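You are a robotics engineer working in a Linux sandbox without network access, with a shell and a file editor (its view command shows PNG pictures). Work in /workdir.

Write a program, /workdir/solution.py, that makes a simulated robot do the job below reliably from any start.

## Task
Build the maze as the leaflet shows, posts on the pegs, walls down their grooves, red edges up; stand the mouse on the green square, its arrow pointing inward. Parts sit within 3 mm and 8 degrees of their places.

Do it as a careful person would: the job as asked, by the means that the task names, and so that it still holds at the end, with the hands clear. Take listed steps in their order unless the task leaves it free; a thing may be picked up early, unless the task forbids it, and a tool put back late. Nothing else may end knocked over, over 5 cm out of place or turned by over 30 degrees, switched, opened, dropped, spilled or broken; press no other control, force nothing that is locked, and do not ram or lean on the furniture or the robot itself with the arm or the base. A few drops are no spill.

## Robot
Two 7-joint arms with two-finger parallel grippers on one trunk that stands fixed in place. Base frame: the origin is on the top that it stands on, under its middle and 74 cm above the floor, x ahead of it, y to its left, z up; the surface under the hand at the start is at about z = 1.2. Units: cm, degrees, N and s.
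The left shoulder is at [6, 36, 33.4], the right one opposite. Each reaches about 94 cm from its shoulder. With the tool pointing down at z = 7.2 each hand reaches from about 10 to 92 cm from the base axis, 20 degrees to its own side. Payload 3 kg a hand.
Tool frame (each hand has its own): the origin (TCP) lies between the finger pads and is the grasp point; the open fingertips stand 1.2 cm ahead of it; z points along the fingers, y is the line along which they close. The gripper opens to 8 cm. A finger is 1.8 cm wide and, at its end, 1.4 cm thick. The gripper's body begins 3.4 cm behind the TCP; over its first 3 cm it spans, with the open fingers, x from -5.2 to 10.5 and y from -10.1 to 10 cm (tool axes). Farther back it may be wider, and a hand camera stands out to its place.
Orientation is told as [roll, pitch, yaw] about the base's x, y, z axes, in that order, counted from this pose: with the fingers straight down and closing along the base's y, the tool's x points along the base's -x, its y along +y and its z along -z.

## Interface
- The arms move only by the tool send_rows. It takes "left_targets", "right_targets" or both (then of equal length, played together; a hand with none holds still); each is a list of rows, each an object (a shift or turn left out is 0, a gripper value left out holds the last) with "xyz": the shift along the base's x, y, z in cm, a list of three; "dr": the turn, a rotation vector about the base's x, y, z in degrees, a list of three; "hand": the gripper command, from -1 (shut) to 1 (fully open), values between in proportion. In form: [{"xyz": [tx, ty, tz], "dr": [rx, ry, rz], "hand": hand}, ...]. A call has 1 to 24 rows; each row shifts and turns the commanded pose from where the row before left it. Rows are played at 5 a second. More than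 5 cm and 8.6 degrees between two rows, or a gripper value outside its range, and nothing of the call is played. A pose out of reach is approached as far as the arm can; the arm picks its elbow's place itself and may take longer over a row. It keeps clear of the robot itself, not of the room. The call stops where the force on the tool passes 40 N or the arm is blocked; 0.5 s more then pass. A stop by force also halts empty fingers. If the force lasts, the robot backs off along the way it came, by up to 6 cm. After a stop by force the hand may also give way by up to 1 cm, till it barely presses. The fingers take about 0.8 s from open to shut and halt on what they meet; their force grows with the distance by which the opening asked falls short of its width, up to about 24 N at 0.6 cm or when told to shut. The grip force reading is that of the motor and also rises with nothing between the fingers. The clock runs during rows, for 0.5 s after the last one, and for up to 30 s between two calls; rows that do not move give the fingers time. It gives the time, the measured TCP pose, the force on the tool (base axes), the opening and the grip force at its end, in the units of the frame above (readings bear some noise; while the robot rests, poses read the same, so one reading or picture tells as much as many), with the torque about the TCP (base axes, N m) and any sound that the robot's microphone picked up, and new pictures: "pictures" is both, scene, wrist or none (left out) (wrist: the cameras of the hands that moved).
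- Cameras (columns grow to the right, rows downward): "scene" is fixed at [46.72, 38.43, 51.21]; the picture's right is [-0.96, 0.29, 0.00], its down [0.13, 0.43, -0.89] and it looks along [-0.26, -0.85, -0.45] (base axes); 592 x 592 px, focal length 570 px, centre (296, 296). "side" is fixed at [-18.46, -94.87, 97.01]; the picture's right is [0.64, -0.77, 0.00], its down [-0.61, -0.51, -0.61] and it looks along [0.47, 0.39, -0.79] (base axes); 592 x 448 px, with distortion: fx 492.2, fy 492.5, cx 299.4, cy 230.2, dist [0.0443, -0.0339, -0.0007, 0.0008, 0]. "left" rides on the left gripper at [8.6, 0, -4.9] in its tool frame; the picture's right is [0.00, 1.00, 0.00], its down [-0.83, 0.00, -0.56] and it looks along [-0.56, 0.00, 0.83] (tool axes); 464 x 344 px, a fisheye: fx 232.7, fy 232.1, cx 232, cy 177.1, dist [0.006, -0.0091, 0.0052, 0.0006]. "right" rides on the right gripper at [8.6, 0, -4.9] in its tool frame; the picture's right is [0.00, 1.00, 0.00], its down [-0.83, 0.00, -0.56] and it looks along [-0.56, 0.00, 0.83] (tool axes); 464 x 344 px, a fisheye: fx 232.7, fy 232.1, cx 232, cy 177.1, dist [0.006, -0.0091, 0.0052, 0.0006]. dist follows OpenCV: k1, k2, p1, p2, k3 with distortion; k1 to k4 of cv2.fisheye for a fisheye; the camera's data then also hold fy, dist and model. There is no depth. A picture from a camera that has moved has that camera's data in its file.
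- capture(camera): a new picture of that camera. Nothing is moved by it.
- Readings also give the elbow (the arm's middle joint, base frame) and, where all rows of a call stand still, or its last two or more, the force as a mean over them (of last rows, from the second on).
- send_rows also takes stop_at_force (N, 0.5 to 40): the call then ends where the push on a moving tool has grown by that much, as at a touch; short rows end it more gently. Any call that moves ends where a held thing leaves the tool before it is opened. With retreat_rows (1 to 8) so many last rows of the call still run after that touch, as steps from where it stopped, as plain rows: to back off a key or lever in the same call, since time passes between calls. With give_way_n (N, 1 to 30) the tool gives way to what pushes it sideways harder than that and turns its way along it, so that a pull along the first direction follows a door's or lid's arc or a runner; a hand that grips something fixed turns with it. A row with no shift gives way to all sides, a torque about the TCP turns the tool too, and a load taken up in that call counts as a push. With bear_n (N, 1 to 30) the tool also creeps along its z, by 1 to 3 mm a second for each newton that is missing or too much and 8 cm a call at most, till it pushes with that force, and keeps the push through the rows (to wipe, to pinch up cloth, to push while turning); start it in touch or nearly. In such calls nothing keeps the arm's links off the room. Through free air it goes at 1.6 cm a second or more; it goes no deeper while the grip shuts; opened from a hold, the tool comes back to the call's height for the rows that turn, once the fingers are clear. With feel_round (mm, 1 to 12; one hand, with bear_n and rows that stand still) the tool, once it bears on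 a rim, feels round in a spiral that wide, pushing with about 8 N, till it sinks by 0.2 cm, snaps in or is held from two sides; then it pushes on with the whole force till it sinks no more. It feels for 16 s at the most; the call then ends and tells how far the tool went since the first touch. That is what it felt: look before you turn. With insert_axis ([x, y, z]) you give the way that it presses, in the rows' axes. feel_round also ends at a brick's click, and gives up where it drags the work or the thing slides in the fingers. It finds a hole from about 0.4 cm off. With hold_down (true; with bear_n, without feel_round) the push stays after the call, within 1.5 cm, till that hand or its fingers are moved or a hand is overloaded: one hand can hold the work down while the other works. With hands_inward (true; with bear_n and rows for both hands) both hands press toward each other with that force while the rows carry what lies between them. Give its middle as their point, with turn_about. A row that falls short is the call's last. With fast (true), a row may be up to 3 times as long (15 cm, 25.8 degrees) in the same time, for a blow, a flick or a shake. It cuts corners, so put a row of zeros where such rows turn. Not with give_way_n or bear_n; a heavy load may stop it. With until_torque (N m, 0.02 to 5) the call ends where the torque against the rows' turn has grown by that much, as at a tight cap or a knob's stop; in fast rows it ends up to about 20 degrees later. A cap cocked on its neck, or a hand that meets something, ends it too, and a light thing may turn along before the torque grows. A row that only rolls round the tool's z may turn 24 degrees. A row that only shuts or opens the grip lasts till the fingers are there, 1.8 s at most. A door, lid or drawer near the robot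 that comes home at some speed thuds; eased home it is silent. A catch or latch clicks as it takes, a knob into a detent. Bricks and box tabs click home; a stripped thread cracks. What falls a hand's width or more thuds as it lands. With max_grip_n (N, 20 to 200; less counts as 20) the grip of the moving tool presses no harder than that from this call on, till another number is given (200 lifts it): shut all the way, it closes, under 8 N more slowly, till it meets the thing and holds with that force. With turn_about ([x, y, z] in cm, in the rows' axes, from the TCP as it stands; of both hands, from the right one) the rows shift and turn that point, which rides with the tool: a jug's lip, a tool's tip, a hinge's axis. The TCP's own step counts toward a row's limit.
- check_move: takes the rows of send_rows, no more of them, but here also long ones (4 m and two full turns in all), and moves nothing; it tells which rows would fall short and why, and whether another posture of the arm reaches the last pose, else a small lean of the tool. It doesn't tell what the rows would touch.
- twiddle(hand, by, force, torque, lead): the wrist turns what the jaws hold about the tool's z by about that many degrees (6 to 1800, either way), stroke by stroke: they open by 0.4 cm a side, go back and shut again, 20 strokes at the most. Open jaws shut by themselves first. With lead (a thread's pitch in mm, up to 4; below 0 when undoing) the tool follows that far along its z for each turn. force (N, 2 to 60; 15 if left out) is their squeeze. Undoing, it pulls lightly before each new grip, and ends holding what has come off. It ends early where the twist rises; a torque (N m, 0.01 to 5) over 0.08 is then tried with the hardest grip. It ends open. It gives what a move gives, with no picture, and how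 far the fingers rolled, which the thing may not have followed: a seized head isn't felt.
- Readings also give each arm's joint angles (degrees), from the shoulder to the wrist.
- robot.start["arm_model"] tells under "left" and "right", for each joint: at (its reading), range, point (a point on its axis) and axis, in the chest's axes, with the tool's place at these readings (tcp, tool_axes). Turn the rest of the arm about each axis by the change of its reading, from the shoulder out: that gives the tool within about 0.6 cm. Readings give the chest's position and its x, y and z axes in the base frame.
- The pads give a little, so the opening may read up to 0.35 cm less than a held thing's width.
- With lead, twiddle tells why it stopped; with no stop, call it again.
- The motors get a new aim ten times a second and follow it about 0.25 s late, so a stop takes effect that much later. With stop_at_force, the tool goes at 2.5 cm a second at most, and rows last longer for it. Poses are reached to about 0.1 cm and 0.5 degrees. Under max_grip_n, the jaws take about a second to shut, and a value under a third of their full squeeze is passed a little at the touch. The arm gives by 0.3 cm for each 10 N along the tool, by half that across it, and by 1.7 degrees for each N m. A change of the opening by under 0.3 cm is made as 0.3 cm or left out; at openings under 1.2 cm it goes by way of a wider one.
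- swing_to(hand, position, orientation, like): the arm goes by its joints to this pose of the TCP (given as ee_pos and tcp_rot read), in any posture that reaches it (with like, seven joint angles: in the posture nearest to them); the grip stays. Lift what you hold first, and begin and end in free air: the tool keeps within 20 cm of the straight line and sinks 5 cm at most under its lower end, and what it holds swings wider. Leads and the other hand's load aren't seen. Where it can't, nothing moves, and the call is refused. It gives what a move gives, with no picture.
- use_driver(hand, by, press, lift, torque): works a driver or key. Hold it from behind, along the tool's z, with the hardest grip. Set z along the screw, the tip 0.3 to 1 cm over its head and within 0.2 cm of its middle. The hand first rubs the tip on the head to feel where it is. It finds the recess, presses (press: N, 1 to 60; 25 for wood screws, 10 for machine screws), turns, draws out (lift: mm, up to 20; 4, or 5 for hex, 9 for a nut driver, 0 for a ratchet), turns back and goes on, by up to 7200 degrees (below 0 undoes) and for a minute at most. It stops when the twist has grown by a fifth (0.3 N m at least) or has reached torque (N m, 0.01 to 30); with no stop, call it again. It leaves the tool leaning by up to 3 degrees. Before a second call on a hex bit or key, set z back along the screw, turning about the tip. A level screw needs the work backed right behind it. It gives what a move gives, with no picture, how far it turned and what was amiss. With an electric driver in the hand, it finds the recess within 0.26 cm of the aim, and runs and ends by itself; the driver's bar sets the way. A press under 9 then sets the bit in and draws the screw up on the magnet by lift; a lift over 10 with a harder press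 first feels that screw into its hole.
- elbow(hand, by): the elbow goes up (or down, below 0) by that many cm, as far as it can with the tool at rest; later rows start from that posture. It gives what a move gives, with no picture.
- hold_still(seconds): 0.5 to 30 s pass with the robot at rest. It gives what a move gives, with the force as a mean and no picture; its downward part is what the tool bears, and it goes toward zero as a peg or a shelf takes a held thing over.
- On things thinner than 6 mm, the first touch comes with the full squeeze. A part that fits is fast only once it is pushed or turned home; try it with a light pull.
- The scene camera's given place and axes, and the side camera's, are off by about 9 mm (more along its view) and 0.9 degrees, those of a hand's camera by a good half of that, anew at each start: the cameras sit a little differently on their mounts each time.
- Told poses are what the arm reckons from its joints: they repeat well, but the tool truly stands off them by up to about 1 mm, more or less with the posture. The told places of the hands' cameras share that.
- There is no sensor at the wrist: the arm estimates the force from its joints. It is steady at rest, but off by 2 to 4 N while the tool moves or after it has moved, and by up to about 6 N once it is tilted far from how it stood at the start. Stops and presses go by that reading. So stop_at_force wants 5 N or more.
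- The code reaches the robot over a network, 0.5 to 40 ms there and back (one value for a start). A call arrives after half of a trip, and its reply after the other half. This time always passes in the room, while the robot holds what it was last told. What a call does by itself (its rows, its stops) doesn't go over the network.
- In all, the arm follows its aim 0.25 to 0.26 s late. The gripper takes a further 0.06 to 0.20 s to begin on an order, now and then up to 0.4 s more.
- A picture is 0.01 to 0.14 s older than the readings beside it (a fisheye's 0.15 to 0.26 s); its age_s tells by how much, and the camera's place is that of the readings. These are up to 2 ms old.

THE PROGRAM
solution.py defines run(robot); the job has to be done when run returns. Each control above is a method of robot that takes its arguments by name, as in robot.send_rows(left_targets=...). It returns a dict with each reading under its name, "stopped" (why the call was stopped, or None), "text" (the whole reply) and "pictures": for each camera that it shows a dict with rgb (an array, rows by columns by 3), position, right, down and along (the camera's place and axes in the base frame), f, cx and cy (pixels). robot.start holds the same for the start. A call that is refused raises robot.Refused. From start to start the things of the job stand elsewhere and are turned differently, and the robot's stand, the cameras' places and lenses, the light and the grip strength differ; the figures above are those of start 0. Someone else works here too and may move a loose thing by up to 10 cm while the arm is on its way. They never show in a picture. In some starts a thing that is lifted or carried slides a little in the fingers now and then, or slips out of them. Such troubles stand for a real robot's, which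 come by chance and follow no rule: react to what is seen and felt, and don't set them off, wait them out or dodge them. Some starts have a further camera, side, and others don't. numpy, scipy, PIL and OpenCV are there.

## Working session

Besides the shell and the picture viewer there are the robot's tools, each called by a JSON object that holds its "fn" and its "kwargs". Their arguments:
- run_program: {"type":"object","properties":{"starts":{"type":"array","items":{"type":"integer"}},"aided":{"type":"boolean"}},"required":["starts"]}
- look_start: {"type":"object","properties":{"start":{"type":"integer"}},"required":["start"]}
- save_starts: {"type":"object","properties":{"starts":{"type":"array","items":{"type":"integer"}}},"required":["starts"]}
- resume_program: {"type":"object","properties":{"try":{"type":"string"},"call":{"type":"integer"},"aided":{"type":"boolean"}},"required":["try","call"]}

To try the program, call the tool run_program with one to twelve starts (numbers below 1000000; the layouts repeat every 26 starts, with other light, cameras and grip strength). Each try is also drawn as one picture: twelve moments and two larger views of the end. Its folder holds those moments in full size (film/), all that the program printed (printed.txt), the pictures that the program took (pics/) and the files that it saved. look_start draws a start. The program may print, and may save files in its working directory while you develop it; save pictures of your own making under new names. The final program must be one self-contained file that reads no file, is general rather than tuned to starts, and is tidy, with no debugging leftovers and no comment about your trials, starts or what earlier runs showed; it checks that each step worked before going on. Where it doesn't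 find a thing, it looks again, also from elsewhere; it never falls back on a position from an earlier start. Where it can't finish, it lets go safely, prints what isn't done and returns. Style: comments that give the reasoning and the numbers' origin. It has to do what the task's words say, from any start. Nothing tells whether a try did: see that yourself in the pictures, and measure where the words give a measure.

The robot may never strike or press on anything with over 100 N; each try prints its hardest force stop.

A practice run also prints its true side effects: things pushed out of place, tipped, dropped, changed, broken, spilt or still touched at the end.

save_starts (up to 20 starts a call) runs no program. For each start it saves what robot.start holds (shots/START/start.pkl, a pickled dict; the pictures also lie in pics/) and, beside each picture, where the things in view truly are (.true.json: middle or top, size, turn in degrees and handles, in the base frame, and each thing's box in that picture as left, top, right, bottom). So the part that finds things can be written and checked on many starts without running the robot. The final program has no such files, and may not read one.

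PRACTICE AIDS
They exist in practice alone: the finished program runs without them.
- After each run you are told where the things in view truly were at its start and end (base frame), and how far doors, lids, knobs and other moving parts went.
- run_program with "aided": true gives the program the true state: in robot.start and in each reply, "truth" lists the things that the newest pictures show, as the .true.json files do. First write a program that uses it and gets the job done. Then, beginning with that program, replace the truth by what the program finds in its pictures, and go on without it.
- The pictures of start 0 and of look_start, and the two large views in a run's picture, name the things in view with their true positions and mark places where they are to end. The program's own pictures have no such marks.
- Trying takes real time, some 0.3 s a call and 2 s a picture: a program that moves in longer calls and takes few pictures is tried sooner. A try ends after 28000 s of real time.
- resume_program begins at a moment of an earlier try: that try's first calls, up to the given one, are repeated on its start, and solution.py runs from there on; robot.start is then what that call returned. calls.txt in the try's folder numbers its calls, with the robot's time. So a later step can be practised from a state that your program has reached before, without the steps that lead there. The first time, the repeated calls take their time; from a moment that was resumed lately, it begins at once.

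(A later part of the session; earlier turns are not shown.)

```bash
cd /workdir && wc -l src/*.py && cat dev/build.py && cat src/00_head.py src/05_dev.py src/10_geometry.py src/20_kit.py
```

```text
    11 src/00_head.py
    22 src/05_dev.py
    96 src/10_geometry.py
   220 src/20_kit.py
   178 src/30_view.py
   290 src/40_arm.py
   263 src/50_room.py
   231 src/60_sight.py
   283 src/70_survey.py
   365 src/80_plan.py
   391 src/90_work.py
  2350 total
import glob,sys
final='final' in sys.argv
extra=[a for a in sys.argv[1:] if a.endswith('.py')]
src=''.join(open(f).read() for f in sorted(glob.glob('/workdir/src/*.py'))+extra)
if final: src=''.join(l for l in src.splitlines(True) if not l.rstrip().endswith('#DEV'))
compile(src,'solution.py','exec')
open('/workdir/solution.py','w').write(src); print(len(src.splitlines()),'lines')
"""Builds the leaflet's maze and stands the mouse on its green square.

Everything is found with the hands' cameras, by fitting the kit's edges to their pictures.
The board also serves to calibrate these cameras. For each slot, in the leaflet's order,
the program picks the part, arm and grip that leave most room, takes the part by its top,
measures part and board in one picture just over the slot, lowers it by feel, and
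measures the result. A part that no grip takes straight to its slot is first set down
at a handier spot, or pushed there. One that was moved or has fallen is searched for;
if it lies on its side, the other hand takes it over to stand it up again.
"""

import pickle as _pickle, time as _time #DEV
_N=[0]; _T0=_time.process_time(); _F=[] #DEV
def _out(*a): #DEV
    if not _F: _F.append(open('log.txt','w')) #DEV
    print(*a, file=_F[0], flush=True) #DEV
def note(*a): _out('  #', *a) #DEV
def log(name, arm): #DEV
    r, s = arm.reading, arm.side #DEV
    _out(f"    {r['t']:.1f} {s[0]} {name} {r[s+'_ee_pos']} {r[s+'_tcp_rot']} F{r[s+'_wrist_force']} w{r[s+'_grip_width']} g{r[s+'_finger_force']} j{[round(x) for x in r[s+'_joint angles']]}", ('STOP ' + r['stopped'][:230]) if r['stopped'] else '') #DEV
    if any(w in r['text'] for w in ('thud', 'click', 'crack', 'microphone', 'sound', 'heard')): _out('    TEXT', r['text'][-300:].replace('\n', ' | '), [k for k in r if 'right' not in k and 'left' not in k]) #DEV
def keep(view, picture, arm): #DEV
    _N[0] += 1 #DEV
    _pickle.dump({'pic': picture, 'tool': view.tool, 'mount': view.mount, 'opening': view.opening, 'side': arm.side, 'held': arm.held and (arm.held.kind, arm.held.frame), 'reading': {k: v for k, v in arm.reading.items() if k != 'pictures'}}, open(f'v{_N[0]:03d}.pkl', 'wb')) #DEV
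    _out(f'  # view v{_N[0]:03d} cpu {_time.process_time()-_T0:.0f}') #DEV
def dump(name, *a): #DEV
    _pickle.dump([[{'pic': {'rgb': v.rgb, 'f': v.focal[0], 'fy': v.focal[1], 'cx': v.centre[0], 'cy': v.centre[1], 'dist': list(v.lens[-2::-1])}, 'tool': v.tool, 'mount': v.mount, 'opening': v.opening} for v in a[0]], *a[1:]], open(f'{name}{_N[0]:03d}.pkl', 'wb')) #DEV
import faulthandler as _fh, signal as _sig #DEV
_W=open('watchdog.txt','w') if __name__!='devlib' else None #DEV
_fh.dump_traceback_later(5400, exit=True, file=_W) #DEV
def _cpu(*a): raise RuntimeError('cpu watchdog') #DEV
try: _sig.signal(_sig.SIGPROF,_cpu); _sig.setitimer(_sig.ITIMER_PROF,2000) #DEV
except Exception as _e: print('no cpu watchdog',_e) #DEV
import contextlib
import functools
import itertools

import cv2
import numpy as np
from scipy.optimize import least_squares
from scipy.spatial.transform import Rotation


# ---------------------------------------------------------------------------
# Poses: 4 x 4 matrices; lengths in cm, angles in degrees
# ---------------------------------------------------------------------------

def pose(rotation=np.eye(3), place=(0, 0, 0)):
    matrix = np.eye(4)
    matrix[:3, :3], matrix[:3, 3] = rotation, place
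    return matrix


def shift(x=0.0, y=0.0, z=0.0):
    return pose(place=(x, y, z))


def turn(axis, angle):
    return pose(Rotation.from_euler(axis, angle, degrees=True).as_matrix())


def inv(matrix):
    return pose(matrix[:3, :3].T, -matrix[:3, :3].T @ matrix[:3, 3])


def apply(matrix, points):
    return np.asarray(points, float) @ matrix[:3, :3].T + matrix[:3, 3]


def twist(six):
    """The pose of a shift (3 numbers) and a rotation vector (3 numbers)."""
    return pose(Rotation.from_rotvec(six[3:], degrees=True).as_matrix(), six[:3])


def untwist(matrix):
    return np.r_[matrix[:3, 3], Rotation.from_matrix(matrix[:3, :3]).as_rotvec(degrees=True)]


def angle_between(first, second):
    return norm(untwist(inv(first) @ second)[3:])


def flat(x, y, yaw, z=0.0):
    """An upright pose."""
    return shift(x, y, z) @ turn('z', yaw)


def yaw_of(matrix):
    return np.degrees(np.arctan2(matrix[1, 0], matrix[0, 0]))


def norm(vector):
    return np.linalg.norm(vector, axis=-1)


def apart(first, second):
    """The level distance between two poses."""
    return norm(first[:2, 3] - second[:2, 3])


DOWN = pose(np.diag([-1.0, 1.0, -1.0]))  # the tool at roll = pitch = yaw = 0


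class Boxes:
    """A set of boxes, each given as (pose, lowest corner, highest corner)."""

    def __init__(self, boxes):
        self.list = list(boxes)
        frames = [inv(frame @ pose(place=np.add(low, high) / 2)) for frame, low, high in self.list]
        self.frames = np.reshape(frames, (-1, 4, 4))
        self.half = np.reshape([np.subtract(high, low) / 2 for _, low, high in self.list], (-1, 3))

    def _local(self, points):
        stacked = points @ self.frames[:, :3, :3].reshape(-1, 3).T
        return stacked.reshape(points.shape[:-1] + (len(self.list), 3)) + self.frames[:, :3, 3]

    def distance(self, points):
        """From each point to the nearest box (below 0 inside one)."""
        beyond = np.abs(self._local(points)) - self.half
        signed = norm(np.maximum(beyond, 0)) + np.minimum(beyond.max(-1), 0)
        return signed.min(-1, initial=np.inf)

    def hide(self, eye, points, grow):
        """Which points lie behind a box; a box that holds the point itself does not count."""
        start, end, half = self._local(eye), self._local(points), self.half + grow
        with np.errstate(divide='ignore', invalid='ignore'):
            first, second = (-half - start) / (end - start), (half - start) / (end - start)
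        enter, leave = np.minimum(first, second).max(-1), np.maximum(first, second).min(-1)
        return ((enter < leave) & (leave > 0) & (leave < 1)).any(-1)


# ---------------------------------------------------------------------------
# The kit, as measured in calibrated close-ups
# ---------------------------------------------------------------------------
# A part's frame lies in the middle of its foot, z up, x along a wall or along
# the mouse's arrow. The board's frame lies on the table under its middle, with
# x away from the open side.

PITCH = 9.6       # from peg to peg
FLOOR = 1.2       # the board's top over the table
HEIGHT = 3.6      # of posts and walls
PEG = (0.25, 2.2)  # half width, height
CAP = 0.16        # how far the red reaches down the sides
HALF = {'post': (0.8, 0.8), 'wall': (4.25, 0.5), 'mouse': (2.85, 2.3)}  # with tongues and wheels
TALL = {'post': HEIGHT, 'wall': HEIGHT, 'mouse': 2.1}
WALL_BODY = 3.9   # half length of a wall without its tongues
SQUARE = 3.9      # half side of the green and of the chequered square
# The block between the mouse's wheels bears a white label with the arrow.
BLOCK_AT, BLOCK_HALF = -1.49, 1.18
ARROW = [(-2.28, -0.26), (-1.66, -0.26), (-1.66, -0.74), (-0.78, 0), (-1.66, 0.74), (-1.66, 0.26), (-2.28, 0.26)]
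# Its blue circuit board: the left half of the outline, and the heights of its faces.
PLATE, PLATE_FACES = [(-2.79, 1.95), (1.12, 1.95), (2.3, 1.47), (2.8, 0.57)], (0.19, 0.34)
AXLE, HUB = np.array([BLOCK_AT, 0, 1.06]), 0.69  # the middle between the wheels; a yellow hub's radius
ALIKE = {'post': (0, 90, 180, 270), 'wall': (0, 180), 'mouse': (0,)}  # turns that change nothing

# The leaflet's steps 2 to 6. A node is (column, row), counted as in its plan
# "from above": column 0 to 4 from the left, row 0 to 3 from the open side.
LEAFLET = [
    [('post', (column, row)) for row in (2, 1) for column in (1, 2, 3)],
    [('wall', (3, 2), (3, 3)), ('wall', (2, 2), (3, 2)), ('wall', (2, 1), (2, 2))],
    [('wall', (1, 1), (1, 2)), ('wall', (1, 0), (1, 1)), ('wall', (3, 1), (4, 1))],
    [('wall', (1, 0), (2, 0)), ('wall', (2, 0), (3, 0)), ('wall', (3, 0), (4, 0))],
    [('mouse', (0.5, 0.5))],
]
# What its step 1 shows as standing already: the rim's posts and three of its sides.
RIM = ([('post', (column, row)) for column in range(5) for row in range(4)
        if column in (0, 4) or row in (0, 3)]
       + [('wall', (column, 3), (column + 1, 3)) for column in range(4)]
       + [('wall', (column, row), (column, row + 1)) for column in (0, 4) for row in range(3)])
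GREEN_CELL, CHEQUERED_CELL = (0.5, 0.5), (3.5, 2.5)


def node(column, row):
    return np.array([(row - 1.5) * PITCH, (2 - column) * PITCH, FLOOR])


def seat(slot):
    """Where the part of a slot stands, in the board's frame."""
    ends = [node(*end) for end in slot[1:]]
    along = ends[-1] - ends[0]
    return pose(place=np.mean(ends, 0)) @ turn('z', np.degrees(np.arctan2(along[1], along[0])))


def box_of(kind, frame):
    half_x, half_y = HALF[kind]
    return frame, (-half_x, -half_y, 0), (half_x, half_y, TALL[kind])


def solids(kind, frame):
    """A part as boxes; the mouse's are its circuit board with the chips, and its block with the wheels."""
    if kind != 'mouse':
        return [box_of(kind, frame)]
    half_x, half_y = HALF[kind]
    return [(frame, (-half_x, -2, 0), (half_x, 2, 0.7)),
            (frame, (BLOCK_AT - BLOCK_HALF, -half_y, 0), (BLOCK_AT + BLOCK_HALF, half_y, TALL[kind]))]


def cloud(kind):
    """Points about 0.25 cm apart all through a part."""
    return np.vstack([list(itertools.product(*(np.linspace(a, b, int((b - a) / 0.25) + 2) for a, b in zip(low, high))))
                      for _, low, high in solids(kind, np.eye(4))])


CLOUD = {kind: cloud(kind) for kind in HALF}
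X, Y, Z, NONE = *np.eye(3), np.zeros(3)


def middle_of(kind, frame):
    return apply(frame, TALL[kind] / 2 * Z)


def nearest_alike(kind, frame, other):
    """Of the poses in which a part looks as it does at frame, the one turned least from other."""
    return min((frame @ turn('z', angle) for angle in ALIKE[kind]), key=lambda each: angle_between(each, other))


def laid_flat(kind, frame, floor=0.0):
    """The nearest pose in which a part rests squarely on a floor; a wall does not stand on its tongue."""
    normals = [sign * axis for axis in (X, Y, Z)[kind == 'wall':] for sign in (1, -1)]
    up = max((frame[:3, :3] @ normal for normal in normals), key=lambda normal: normal[2])
    level = pose(Rotation.align_vectors([Z], [up])[0].as_matrix() @ frame[:3, :3])
    x, y, _ = middle_of(kind, frame) - middle_of(kind, level)
    return shift(x, y, floor - apply(level, CLOUD[kind])[:, 2].min()) @ level


# What falls across an edge: redness, green or yellow, blueness, whiteness; or the shade changes either way.
RED, PRINT, BLUE, PALE, SHADE = range(5)
EDGE = np.dtype([('point', float, 3), ('along', float, 3), ('out', float, 3),
                 ('front', float, 3), ('back', float, 3), ('channel', int)])


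def edge(middle, along, offsets, out, front, back, channel):
    """Samples of an edge. The channel's value falls toward out; the edge shows
    where the face with normal front looks at the camera and back does not."""
    return np.array([(middle + offset * along, along, out, front, back, channel)
                     for offset in offsets], EDGE)


def moved(edges, frame):
    result = edges.copy()
    result['point'] = apply(frame, edges['point'])
    for field in ('along', 'out', 'front', 'back'):
        result[field] = edges[field] @ frame[:3, :3].T
    return result


def sides(kind):
    """A part's four sides: normal, direction, distance, and where to sample
    them, clear of the corners, the grooves and the tongues."""
    for sign in (1, -1):
        if kind == 'post':
            legs = (-0.62, -0.5, -0.38, 0.38, 0.5, 0.62)
            yield sign * X, Y, HALF[kind][0], legs
            yield sign * Y, X, HALF[kind][1], legs
        else:
            yield sign * X, Y, WALL_BODY, (-0.36, -0.3, 0.3, 0.36)
            yield sign * Y, X, HALF[kind][1], np.linspace(-3.6, 3.6, 13)


def cap_edges(kind):
    """The outline of a part's red cap."""
    edges = []
    for normal, along, reach, offsets in sides(kind):
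        top = normal * reach + HEIGHT * Z
        edges.append(edge(top, along, offsets, normal + Z, Z, normal, RED))
        edges.append(edge(top - CAP * Z, along, offsets, normal - Z, normal, NONE, RED))
    return np.concatenate(edges)


def body_edges(kind):
    """The outline of a part's white body: its foot and its upright corners."""
    edges = []
    for normal, along, reach, offsets in sides(kind):
        edges.append(edge(normal * reach, along, offsets, normal - Z, normal, NONE, PALE))
        width = WALL_BODY if kind == 'wall' and along is X else HALF[kind][1]
        for side in (along, -along):
            edges.append(edge(normal * reach + side * width, Z, np.linspace(0.3, 3.0, 7),
                              normal + side, normal, side, PALE))
    return np.concatenate(edges)


def shade_edges(kind):
    """The same edges for a part that lies anyhow: they show as soon as one of their two faces does."""
    edges = body_edges(kind)
    edges['channel'] = SHADE
    foot = edges[edges['back'].any(1) == 0]
    foot['front'], foot['back'] = -Z, foot['front'].copy()
    edges['back'][edges['front'][:, 1] != 0] = NONE
    return np.concatenate([edges, foot])


def square_edges(middle, half, count, channel=PRINT):
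    offsets = np.linspace(0.3 - half, half - 0.3, count)
    return [edge(middle + out * half, np.cross(Z, out), offsets, out, Z, NONE, channel)
            for out in (X, -X, Y, -Y)]


def polygon_edges(corners, front, channel, spacing):
    """The edges of a patch whose corners run anticlockwise round its normal front."""
    edges = []
    for first, second in zip(corners, np.roll(corners, -1, 0)):
        length = norm(second - first)
        along, count = (second - first) / length, int(max(length - 0.5, 0) / spacing / 2)
        edges.append(edge((first + second) / 2, along, np.arange(-count, count + 1) * spacing, np.cross(along, front), front, NONE, channel))
    return edges


def label_edges():
    """The outlines of the mouse's label and of its arrow."""
    top = TALL['mouse'] * Z
    return np.concatenate(square_edges(BLOCK_AT * X + top, BLOCK_HALF, 7, PALE)
                          + polygon_edges(np.c_[ARROW, np.zeros(len(ARROW))] + top, Z, RED, 0.2))


def chassis_edges():
    """The outlines of the mouse's hubs and of its circuit board, clear of its wheels and its block."""
    clockwise, edges = PLATE + [(x, -y) for x, y in PLATE[::-1]], []
    hub = HUB * np.array([np.cos(angle) * Z + np.sin(angle) * X for angle in np.radians(np.arange(0, 360, 20))])
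    for height, sign in zip(PLATE_FACES, (-1, 1)):
        rim = np.concatenate(polygon_edges(np.c_[clockwise, np.full(len(clockwise), height)][::-sign], sign * Z, BLUE, 0.3))
        x = rim['point'][:, 0] - BLOCK_AT
        rim = rim[(x > BLOCK_HALF) | (x < -BLOCK_HALF) & (sign < 0)]
        # Its sides are blue too, so an edge shows where just one of its two faces does.
        rim['back'], rim['out'] = rim['out'], rim['out'] + sign * Z
        twin = rim.copy()
        twin['front'], twin['back'] = rim['back'], rim['front']
        edges += [rim, twin] + polygon_edges(AXLE + sign * HALF['mouse'][1] * Y + hub[::sign], sign * Y, PRINT, 1)
    return np.concatenate(edges)


def board_edges():
    """The edges that are fixed to the board: the rim's caps and the printed squares."""
    edges = []
    for slot in RIM:
        cap = moved(cap_edges(slot[0]), seat(slot))
        neighbours = Boxes(box_of(other[0], seat(other)) for other in RIM if other != slot)
        edges.append(cap[neighbours.distance(cap['point']) > 0.11])
    edges += square_edges(node(*GREEN_CELL), SQUARE, 12)
    for i, j in itertools.product(range(4), repeat=2):
        if (i + j) % 2 == 0:
            middle = node(*CHEQUERED_CELL) + np.array([i - 1.5, j - 1.5, 0]) * SQUARE / 2
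            edges += square_edges(middle, SQUARE / 4, 3)
    return np.concatenate(edges)


TOP_EDGES = {'post': cap_edges('post'), 'wall': cap_edges('wall'), 'mouse': label_edges()}
ALL_EDGES, FALLEN_EDGES = ({kind: np.concatenate([top, chassis_edges() if kind == 'mouse' else lower_edges(kind)])
                            for kind, top in TOP_EDGES.items()} for lower_edges in (body_edges, shade_edges))
BOARD_EDGES = board_edges()
```

```bash
cd /workdir && cat src/30_view.py src/40_arm.py
```

```text
# ---------------------------------------------------------------------------
# Pictures of a hand's camera, and fitting edges to them
# ---------------------------------------------------------------------------

def camera_pose(picture):
    axes = np.array([picture['right'], picture['down'], picture['along']]).T
    return pose(Rotation.from_matrix(axes).as_matrix(), picture['position'])


def tint(rgb):
    """A channel that is 0 on wood and on all greys, high on red, low on green and yellow.

    Wood and greys span a plane in colour space, about 1.12 R - 2 G + 0.91 B = 0.
    It is fitted anew to follow the colour cast, and held near that by a weak pull."""
    usual = np.array([1.12, -2.0, 0.91]) / norm(np.array([1.12, -2.0, 0.91]))
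    colours, normal = rgb[::3, ::3].reshape(-1, 3).astype(float), usual
    for _ in range(6):
        weight = 1 / (1 + (colours @ normal / 2.5) ** 2) ** 2
        moment = (colours.T * weight) @ colours + 2e4 * (np.eye(3) - np.outer(usual, usual))
        normal = np.linalg.eigh(moment)[1][:, 0]
    return (rgb @ (normal * -2 / normal[1])).astype(np.float32)


def finger_boxes(tool, opening):
    """The fingers thicken from 1.4 cm at the pad to 2.6 cm at the root."""
    return [(tool @ turn('z', side), (-1.0, opening / 2, low), (1.0, opening / 2 + thick, high))
            for side in (0, 180) for low, high, thick in ((-0.6, 1.2, 1.4), (-3.4, -0.6, 2.6))]


class View:
    """A fisheye picture with the pose of the tool that took it."""

    def __init__(self, picture, tool, mount, opening):
        self.rgb, self.tool, self.mount, self.opening = picture['rgb'], tool, mount, opening
        self.focal = np.array([picture['f'], picture['fy']])
        self.centre = np.array([picture['cx'], picture['cy']])
        self.lens = np.r_[picture['dist'][::-1], 1]
        self.colours = cv2.GaussianBlur(self.rgb, (0, 0), 0.8).astype(float).transpose(2, 0, 1)
        self.tint = tint(self.rgb)
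        red, _, blue = self.rgb.astype(np.float32).transpose(2, 0, 1)
        # The tint is cut off just past 0, or a cap would seem wider beside the green square.
        self.channels = {RED: np.maximum(self.tint, -3), PRINT: np.maximum(-self.tint, -3),
                         BLUE: np.maximum(blue - red, -10), PALE: blue, SHADE: blue}
        # Even small, blurred caps reach a tint of 30; wood and blue stay under 12.
        self.reds = (cv2.GaussianBlur(self.tint, (0, 0), 0.8) > 20).astype(np.uint8)
        self.blues = self.colours[2] > 1.4 * self.colours[0] + 6
        # The image circle leaves the corners black.
        self.lit = cv2.erode(cv2.morphologyEx((self.rgb.max(2) > 6).astype(np.uint8), cv2.MORPH_CLOSE,
                                              np.ones((9, 9))), np.ones((7, 7)))

    @property
    def camera(self):
        return self.tool @ self.mount

    def pixels(self, points):
        """Where points, given in the camera's frame, show."""
        across = np.hypot(points[..., 0], points[..., 1]) + 1e-12
        angle = np.arctan2(across, points[..., 2])
        bent = angle * np.polyval(self.lens, np.minimum(angle, 1.3) ** 2) / across
        return points[..., :2] * bent[..., None] * self.focal + self.centre

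    def scale(self, frame):
        """Pixels to the cm at a thing."""
        return self.focal[0] / norm(frame[:3, 3] - self.camera[:3, 3])

    def project(self, points):
        return self.pixels(apply(inv(self.camera), points))

    def onto(self, pixels, height):
        """Where the rays of these pixels meet a level plane."""
        bent = (np.asarray(pixels) - self.centre) / self.focal
        radius = angle = norm(bent) + 1e-12
        for _ in range(4):
            angle = radius / np.polyval(self.lens, np.minimum(angle, 1.3) ** 2)
        rays = np.concatenate([bent * (np.sin(angle) / radius)[..., None], np.cos(angle)[..., None]], -1)
        rays, eye = rays @ self.camera[:3, :3].T, self.camera[:3, 3]
        return eye + rays * ((height - eye[2]) / np.minimum(rays[..., 2:], -1e-3))

    def patches(self, mask, height):
        """The connected patches of a mask, laid on a level plane: for each its
        pose (x along its length), its length and its width."""
        _, labels, stats, _ = cv2.connectedComponentsWithStats(mask.astype(np.uint8) & self.lit)
        for label in np.flatnonzero(stats[1:, cv2.CC_STAT_AREA] >= 8) + 1:
            points = self.onto(np.argwhere(labels == label)[:, ::-1], height)[:, :2]
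            (x, y), (length, width), yaw = cv2.minAreaRect(points.astype(np.float32))
            yield flat(x, y, yaw + 90 * (width > length)), max(length, width), min(length, width)

    @staticmethod
    def sample(image, pixels):
        pixels = pixels.astype(np.float32)
        return cv2.remap(image, pixels[..., 0], pixels[..., 1], cv2.INTER_LINEAR)

    def hand(self):
        """What shows of the hand itself: its fingers, and its body along the picture's lower edge."""
        return finger_boxes(self.tool, self.opening) + [(self.tool, (-2.2, -10.1, -11), (2.2, 10.1, -3.4))]

    def shows(self, points, blockers):
        """Which points lie within the picture with nothing before them."""
        seen = apply(inv(self.camera), points)
        inside = (seen[:, 2] > 0) & (self.sample(self.lit, self.pixels(seen)[None])[0] > 0)
        return inside & ~Boxes(self.hand() + list(blockers)).hide(self.camera[:3, 3], points, 0.12)

    def covered(self, pixels, boxes, grow):
        """Which of these pixels show one of the boxes."""
        result, ends = np.zeros(len(pixels), bool), self.onto(pixels, -1)
        for box in boxes:
            result |= Boxes([box]).hide(self.camera[:3, 3], ends, grow)
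        return result

    def trace(self, edges, frame, reach, blockers=()):
        """Looks for the edges of a thing at frame, up to reach pixels to either side.

        Returns the samples found, as (points in the thing's frame, pixels, normals
        in the picture), and how many should have shown."""
        to_camera = inv(self.camera) @ frame
        seen = moved(edges, to_camera)
        points = seen['point']
        # A white face seen edge on, within 7 degrees, is too thin to show.
        grazing = 0.12 * norm(points) * (edges['channel'] >= PALE)
        keep = ((points * seen['front']).sum(1) < -grazing) & ((points * seen['back']).sum(1) >= 0)
        keep &= self.shows(apply(frame, edges['point']), blockers)
        at = self.pixels(points)
        along = self.pixels(points + 0.01 * seen['along']) - at
        normal = np.c_[-along[:, 1], along[:, 0]] / (norm(along)[:, None] + 1e-12)
        normal *= np.sign(((self.pixels(points + 0.01 * seen['out']) - at) * normal).sum(1))[:, None]
        steps = np.arange(-reach - 2, reach + 2.01, 0.25)
        lines = at[:, None] + steps[:, None] * normal[:, None]
        keep &= self.sample(self.lit, lines).all(1)
        if not keep.any():
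            return (np.zeros((0, 3)), np.zeros((0, 2)), np.zeros((0, 2))), 0
        edges, at, normal, lines = edges[keep], at[keep], normal[keep], lines[keep]
        channel = edges['channel'][:, None]
        change = np.diff(np.choose(channel, [self.sample(image, lines) for image in self.channels.values()]))
        # The steepest fall, nearer ones preferred; then the centre of the fall round it.
        fall, middles = np.where(channel == SHADE, np.abs(change), np.maximum(-change, 0)), (steps[1:] + steps[:-1]) / 2
        smooth = cv2.GaussianBlur(fall, (9, 1), 2) * np.exp(-0.5 * (middles / reach) ** 2)
        found = middles[np.where(np.abs(middles) <= reach, smooth, 0).argmax(1)]
        for _ in range(3):
            weight = fall * np.clip(4.5 - 2 * np.abs(middles - found[:, None]), 0, 1)
            found = (weight * middles).sum(1) / (weight.sum(1) + 1e-6)
        # The grain is under 2 grey levels; the kit's edges fall by 30 and more.
        good = (weight.sum(1) > 16) & (np.abs(found) < reach)
        return (edges['point'][good], (at + found[:, None] * normal)[good], normal[good]), len(edges)

    def misses(self, traced, to_camera):
        """By how many pixels the traced samples miss, with the thing at this pose in the camera's frame."""
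        points, pixels, normals = traced
        return ((self.pixels(apply(to_camera, points)) - pixels) * normals).sum(1)


def solve(misses, start, spread, scale):
    """Robust least squares: misses(x) in pixels, good to about scale; x is
    expected within spread of 0."""
    x, spread = np.array(start, float), np.asarray(spread, float)
    for _ in range(5):
        miss = misses(x)
        slope = np.array([(misses(x + step) - miss) / 1e-3 for step in np.eye(len(x)) * 1e-3])
        weight = 1 / (1 + (miss / scale) ** 2) ** 2 / scale ** 2
        x -= np.linalg.solve((slope * weight) @ slope.T + np.diag(spread ** -2.0),
                             (slope * weight) @ miss + x / spread ** 2)
    return x


def fit(views, edges, frame, spread, reaches, blockers=()):
    """Moves a thing from frame, by about spread at the most along and about its
    own axes, till its edges meet the pictures'. Returns its pose and the share
    of the edge samples that then lie within 0.7 pixels."""
    def misses(x):
        return np.concatenate([view.misses(traced, inv(view.camera) @ frame @ twist(x))
                               for view, (traced, _) in zip(views, traces)])

    x = np.zeros(6)
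    for reach in reaches:
        traces = [view.trace(edges, frame @ twist(x), reach, blockers) for view in views]
        x = solve(misses, x, spread, max(0.4, reach / 2.5))
    return frame @ twist(x), (np.abs(misses(x)) < 0.7).sum() / max(sum(due for _, due in traces), 8)


# ---------------------------------------------------------------------------
# An arm: its joints, its shape and its moves
# ---------------------------------------------------------------------------

class Failed(Exception):
    """A step did not work; the text says which."""


class Stuck(Failed):
    """No step is possible with what is known."""


class Slipped(Exception):
    """A part has left the fingers at this pose."""

    def __init__(self, kind, frame):
        super().__init__(f'a {kind} slipped out of the fingers')
        self.kind, self.frame = kind, frame


class Held:
    """A part in a hand that stands at tool in the part's frame: the grip, the opening that the
    fingers read on it, and its pose in the tool's frame, both as expected and as last seen."""

    def __init__(self, grip, width, tool):
        self.kind, self.grip, self.width = grip.kind, grip, width
        self.expected = self.frame = inv(tool)
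        self.slid = False
        self.offers = 0  # how often it was held out to the other hand


def about(axis, angles):
    """Rotation matrices about y or z for an array of angles in radians."""
    cos, sin, zero = np.cos(angles), np.sin(angles), np.zeros_like(angles)
    rows = ([cos, -sin, zero, sin, cos, zero, zero, zero, zero + 1] if axis == 'z' else
            [cos, zero, sin, zero, zero + 1, zero, -sin, zero, cos])
    return np.stack(rows, -1).reshape(-1, 3, 3)


def balls(xs, ys, zs, radius, more=0):
    """Rows of x, y, z, the true radius, and the radius that the robot keeps off its own body."""
    return [(x, y, z, radius, radius + more) for x in xs for y in ys for z in zs]


# The right hand in the tool's frame, from pictures of one hand by the other; what the robot adds was felt out with check_move.
BULK = np.array(
    balls((0,), np.linspace(-8, 8, 7), (-5.7, -8.6), 2.3, 0.6)                        # the body
    + balls((-5.1,), (-1.2, 1.2), (-4.7, -7.8), 0.4, 0.5)                             # the box on its back
    + balls((9.3,), (0,), (-6.2,), 2.4) + balls((5.5,), (0,), (-7.6,), 1.2)           # the camera on its stalk
    + balls((0,), (0,), (-13.5, -19, -23), 4.6, 0.3)                                  # the wrist
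    + balls((0,), (-6.3,), (-13.5,), 2.6, 0.3))
HAND = np.vstack([
    BULK,
    balls((-5.1, -3.5), (-1.2, 0, 1.2), (-4.7, -6.25), 0.4),       # that box's faces, too close for a wall to pass
    balls((-1.9, 1.9), np.linspace(-9.7, 9.7, 11), (-3.8,), 0.4),  # the body's lower edges
    balls((-1.9, 1.9), (-9.7, 9.7), (-6,), 0.75, 0.2),             # its ends
    balls((-1, 1), (-9.7, 9.7), (-11,), 0, 0.6)])                  # the corners over them

# Either hand as boxes, 0.6 cm larger than life: body, back, camera and wrist.
HAND_BOXES = [((-2.9, -10.7, -11.5), (2.9, 10.7, -2.8)), ((-6.1, -2.2, -8.8), (0, 2.2, -3.7)),
              ((0, -3, -9.4), (12.3, 3, -3.2)), ((-5.2, -5.2, -28), (5.2, 5.2, -8.5)), ((-3.2, -9.5, -17), (3.2, 9.5, -10))]


@functools.lru_cache(256)
def hand_balls(opening):
    """The right hand with its fingers."""
    result = []
    for sign in (1, -1):
        for z, thick in ((1.0, 0.2), (1.0, 1.2), (0.2, 0.2), (0.2, 1.2), (-0.6, 0.2), (-0.6, 1.2), (-1.6, 1.8), (-2.6, 2.35)):
            result += balls((-0.7, 0, 0.7), (sign * (opening / 2 + thick),), (z,), 0.2, 0.7)
    return np.vstack([HAND, result])


def hands_apart(first, second):
    """The gap between two hands, each given as (the tool's pose, opening)."""
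    gaps = []
    for (tool, opening), (other, other_opening) in ((first, second), (second, first)):
        boxes, shape = Boxes(finger_boxes(tool, opening) + [(tool, *box) for box in HAND_BOXES]), hand_balls(other_opening)
        gaps.append((boxes.distance(apply(other, shape[:, :3])) - shape[:, 3]).min())
    return min(gaps)


def part_balls(kind, frame):
    """A held part as balls; frame is its pose in the tool's frame."""
    (half_x, half_y), radius = HALF[kind], 0.3
    result = np.array(balls(np.linspace(radius - half_x, half_x - radius, 2 + int(half_x)),
                            (radius - half_y, half_y - radius), (radius, TALL[kind] - radius), radius))
    result[:, :3] = apply(frame, result[:, :3])
    return result


class Arm:
    # Link lengths, as robot.start['arm_model'] tells them: shoulder to elbow, the
    # elbow's offset, elbow to wrist, the wrist's offset, wrist to TCP.
    UPPER, CROOK, FORE, OFFSET, HAND_LENGTH = 31.6, 8.25, 38.4, 8.8, 20.7
    # The balls of links(): wrist (2), forearm (4), elbow (3), upper arm (2), shoulder (2).
    LINK_RADII = np.array([4.8, 4.5, 3.5, 3.5, 6, 6, 5.7, 5.7, 5.7, 6, 6, 5.8, 5.8])

    def __init__(self, robot, side):
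        self.robot, self.side, self.reading = robot, side, robot.hold_still(seconds=0.5)
        model = robot.start['arm_model'][side]
        self.shoulder = np.add(robot.start['chest position'], model['point'][0])
        self.range = np.array(model['range'])
        # The left arm is the right one's mirror image, so it counts its joints 1, 3, 5 and 7 the other way round.
        self.mirror = np.array([1, np.sign(model['axis'][0][2]), 1])
        self.sense = np.where(np.arange(7) % 2, 1, self.mirror[1])
        self.told_mount = inv(self.tool) @ camera_pose(self.picture())
        self.mount = self.told_mount  # until the camera is calibrated
        self.held = None

    # -- readings --

    @property
    def tool(self):
        return (pose(place=self.reading[self.side + '_ee_pos'])
                @ turn('xyz', self.reading[self.side + '_tcp_rot']) @ DOWN)

    @property
    def joints(self):
        return np.array(self.reading[self.side + '_joint angles'])

    @property
    def opening(self):
        return self.reading[self.side + '_grip_width']

    @property
    def blocked(self):
        """Whether the last call ended because a link met something."""
        return 'blocked' in (self.reading['stopped'] or '')

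    def read(self, reading):
        self.reading = reading
        if self.held and self.opening < self.held.width - 0.5:
            lost, self.held = self.held, None
            log('SLIPPED', self) #DEV
            raise Slipped(lost.kind, self.tool @ lost.frame)

    def hand(self, opening):
        """The hand and its fingers as balls."""
        return hand_balls(opening) * (*self.mirror, 1, 1)

    def shape(self):
        """The same as they are now, with what they hold."""
        return np.vstack([self.hand(self.opening)] + ([part_balls(self.held.kind, self.held.frame)] if self.held else []))

    # -- kinematics --

    def chain(self, postures):
        """For rows of joint angles: how five links are turned, where elbow and wrist are, and the tool's poses."""
        q = np.radians(np.atleast_2d(postures) * self.sense).T
        root = about('z', q[0])
        upper = root @ about('y', q[1]) @ about('z', q[2])
        fore = upper @ about('y', q[3])
        wrist = fore @ about('z', q[4])
        hand = wrist @ about('y', q[5])
        elbow = self.shoulder + upper @ [self.CROOK, 0, self.UPPER]
        centre = elbow + fore @ [-self.CROOK, 0, self.FORE]
        tools = np.tile(np.eye(4), (q.shape[1], 1, 1))
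        tools[:, :3, :3] = hand @ about('z', q[6])
        tools[:, :3, 3] = centre + hand @ [-self.OFFSET, 0, self.HAND_LENGTH]
        return root, upper, fore, wrist, hand, elbow, centre, tools

    def links(self, postures):
        """For rows of joint angles: the tool's poses and the middles of the links' balls."""
        root, upper, _, wrist, _, elbow, centre, tools = self.chain(postures)
        middles = ([centre + wrist @ (at * self.mirror) for at in ([0, 0, 0], [0, 7, 0], [0, 8, -9], [0, 6, -16], [0, 0, -24], [0, 0, -32])]
                   + [elbow + upper @ [0, y, 0] for y in (0, -5.5, 5.5)]
                   + [self.shoulder + upper @ [0, 0, z] for z in (22, 12)]
                   + [self.shoulder + root @ [0, y, 0] for y in (-7, 7)])
        return tools, np.stack(middles, 1)

    def freedom(self, postures):
        """The Jacobian's least singular value, in m and radians. Under about 0.05 the
        joints have to race for a small move, and the robot refuses to carry things."""
        root, upper, fore, wrist, hand, elbow, centre, tools = self.chain(postures)
        axes = np.stack([root @ Z, root @ Y, upper @ Z, upper @ Y, fore @ Z, wrist @ Y, hand @ Z], 1)
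        tcp = tools[:, :3, 3]
        levers = np.stack([tcp - point for point in [self.shoulder] * 3 + [elbow, centre, centre, tcp]], 1)
        jacobian = np.concatenate([np.cross(axes, levers) / 100, axes], -1)
        return np.sqrt(np.abs(np.linalg.eigvalsh(jacobian.transpose(0, 2, 1) @ jacobian)[:, 0]))

    def postures(self, tool):
        """All postures that reach a pose, one for each degree of joint 7 and each branch."""
        q7 = np.radians(np.arange(*self.range[6]) * self.sense[6])
        hand = tool[:3, :3] @ about('z', -q7)
        back = (self.shoulder - tool[:3, 3]) @ hand + [-self.OFFSET, 0, self.HAND_LENGTH]
        upper, fore = np.hypot(self.CROOK, self.UPPER), np.hypot(self.CROOK, self.FORE)
        found = []
        with np.errstate(invalid='ignore'):
            # The distance from wrist to shoulder sets the elbow, its direction joints 5 and 6.
            q4 = (np.arccos((norm(back) ** 2 - upper ** 2 - fore ** 2) / (2 * upper * fore))
                  + np.arctan2(self.CROOK, self.UPPER) + np.arctan2(self.CROOK, self.FORE))
            seen = -(about('y', -q4) @ [self.CROOK, 0, self.UPPER] + [-self.CROOK, 0, self.FORE])
            lean = np.arcsin(-back[:, 1] / seen[:, 0])
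            for q5, side in itertools.product((lean, np.pi - lean), (1, -1)):
                q6 = np.arctan2(seen[:, 0] * np.cos(q5), seen[:, 2]) - np.arctan2(back[:, 0], back[:, 2])
                rest = hand @ about('y', -q6) @ about('z', -q5) @ about('y', -q4)
                found.append(np.c_[np.arctan2(side * rest[:, 1, 2], side * rest[:, 0, 2]), side * np.arccos(rest[:, 2, 2]),
                                   np.arctan2(side * rest[:, 2, 1], -side * rest[:, 2, 0]), q4, q5, q6, q7])
            found = np.degrees(np.vstack(found)) * self.sense
            found[:, :6] = (found[:, :6] + 180) % 360 - 180
            # The elbow is straight at 27 degrees.
            return found[(self.play(found).min(1) > 1.5) & (found[:, 3] > 35)]

    def play(self, postures):
        """How far each joint is from its ends."""
        return np.minimum(postures - self.range[:, 0], self.range[:, 1] - postures)

    # -- moves --

    def rows_to(self, target, stride):
        """Rows along the straight line from the measured pose to target."""
        tool = self.tool
        way, swing = target[:3, 3] - tool[:3, 3], untwist(target @ inv(tool))[3:]
        count = int(np.ceil(max(norm(way) / stride, norm(swing) / min(8, 5 * stride), 1)))
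        return [{'xyz': (way / count).tolist(), 'dr': (swing / count).tolist()}] * count

    def play_rows(self, rows, **options):
        """Tells whether all rows were played."""
        for first in range(0, len(rows), 24):
            try:
                self.read(self.robot.send_rows(**{self.side + '_targets': rows[first:first + 24]}, **options))
            except self.robot.Refused as refusal:
                raise Failed(f'a move of the {self.side} arm was refused: {refusal}')
            log('rows', self) #DEV
            if self.reading['stopped']:
                return False
        return True

    def can_reach(self, target):
        """Whether the robot itself finds the straight move to a pose clear."""
        row = {'xyz': (target[:3, 3] - self.tool[:3, 3]).tolist(), 'dr': untwist(target @ inv(self.tool))[3:].tolist()}
        text = self.robot.check_move(**{self.side + '_targets': [row]})['text']
        if 'short' in text: note('check_move:', text, self.joints.round().tolist(), target[:3, 3].round(1)) #DEV
        return 'short' not in text

    def move(self, target, stride=2.0, **options):
        """A straight move; tells whether it got there."""
        return (self.play_rows(self.rows_to(target, stride), **options)
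                and norm(self.tool[:3, 3] - target[:3, 3]) < 0.5)

    def settle(self, target):
        """Moves on till the readings meet target as well as the joints' friction lets them."""
        for _ in range(3):
            if norm(self.tool[:3, 3] - target[:3, 3]) < 0.05 and angle_between(self.tool, target) < 0.35:
                break
            if not self.move(target, 1.0, stop_at_force=10):
                raise Failed('the hand was held up where it should be free')

    def rise(self, height):
        """Straight up till the TCP is this high."""
        for _ in range(3):
            if self.tool[2, 3] < height - 0.5:
                self.move(shift(z=height - self.tool[2, 3]) @ self.tool, 1.5)

    def swing(self, posture, halvings=3):
        """Goes by the joints to a posture; tells whether it got there. The robot takes
        the halves of many a swing that it refuses whole, and the shortest as straight moves."""
        tool = self.links(posture)[0][0]
        angles = Rotation.from_matrix((tool @ DOWN)[:3, :3]).as_euler('xyz', degrees=True)
        try:
            self.read(self.robot.swing_to(hand=self.side, position=tool[:3, 3].tolist(),
                                          orientation=angles.tolist(), like=list(map(float, posture))))
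        except self.robot.Refused:
            note('REFUSED swing', self.side, self.joints.round().tolist(), np.round(posture).tolist(), tool[:3, 3].round(1), angles.round(), halvings) #DEV
            if halvings:
                return self.swing((self.joints + posture) / 2, halvings - 1) and self.swing(posture, halvings - 1)
            if not (self.can_reach(tool) and self.move(tool)):
                return False
        log('swing(%d)' % np.abs(posture - self.joints).max(), self) #DEV
        if self.reading['stopped'] or norm(self.tool[:3, 3] - tool[:3, 3]) > 1:
            raise Failed(f'the {self.side} arm was stopped in a swing: {self.reading["stopped"]}')
        # The arm has a say in where its elbow goes; from a quite different posture, the planned way on is void.
        return np.abs(posture - self.joints).max() < 35

    def jaws(self, opening):
        self.play_rows([{'hand': float(np.clip(opening / 4 - 1, -1, 1))}])

    def picture(self):
        return self.robot.capture(camera=self.side)['pictures'][self.side]

    def look(self):
        """A picture at rest: it is up to 0.26 s old, and the arm follows its aim as late."""
        self.read(self.robot.hold_still(seconds=0.5))
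        picture = self.picture()
        view = View(picture, camera_pose(picture) @ inv(self.told_mount), self.mount, self.opening)
        keep(view, picture, self) #DEV
        return view
```

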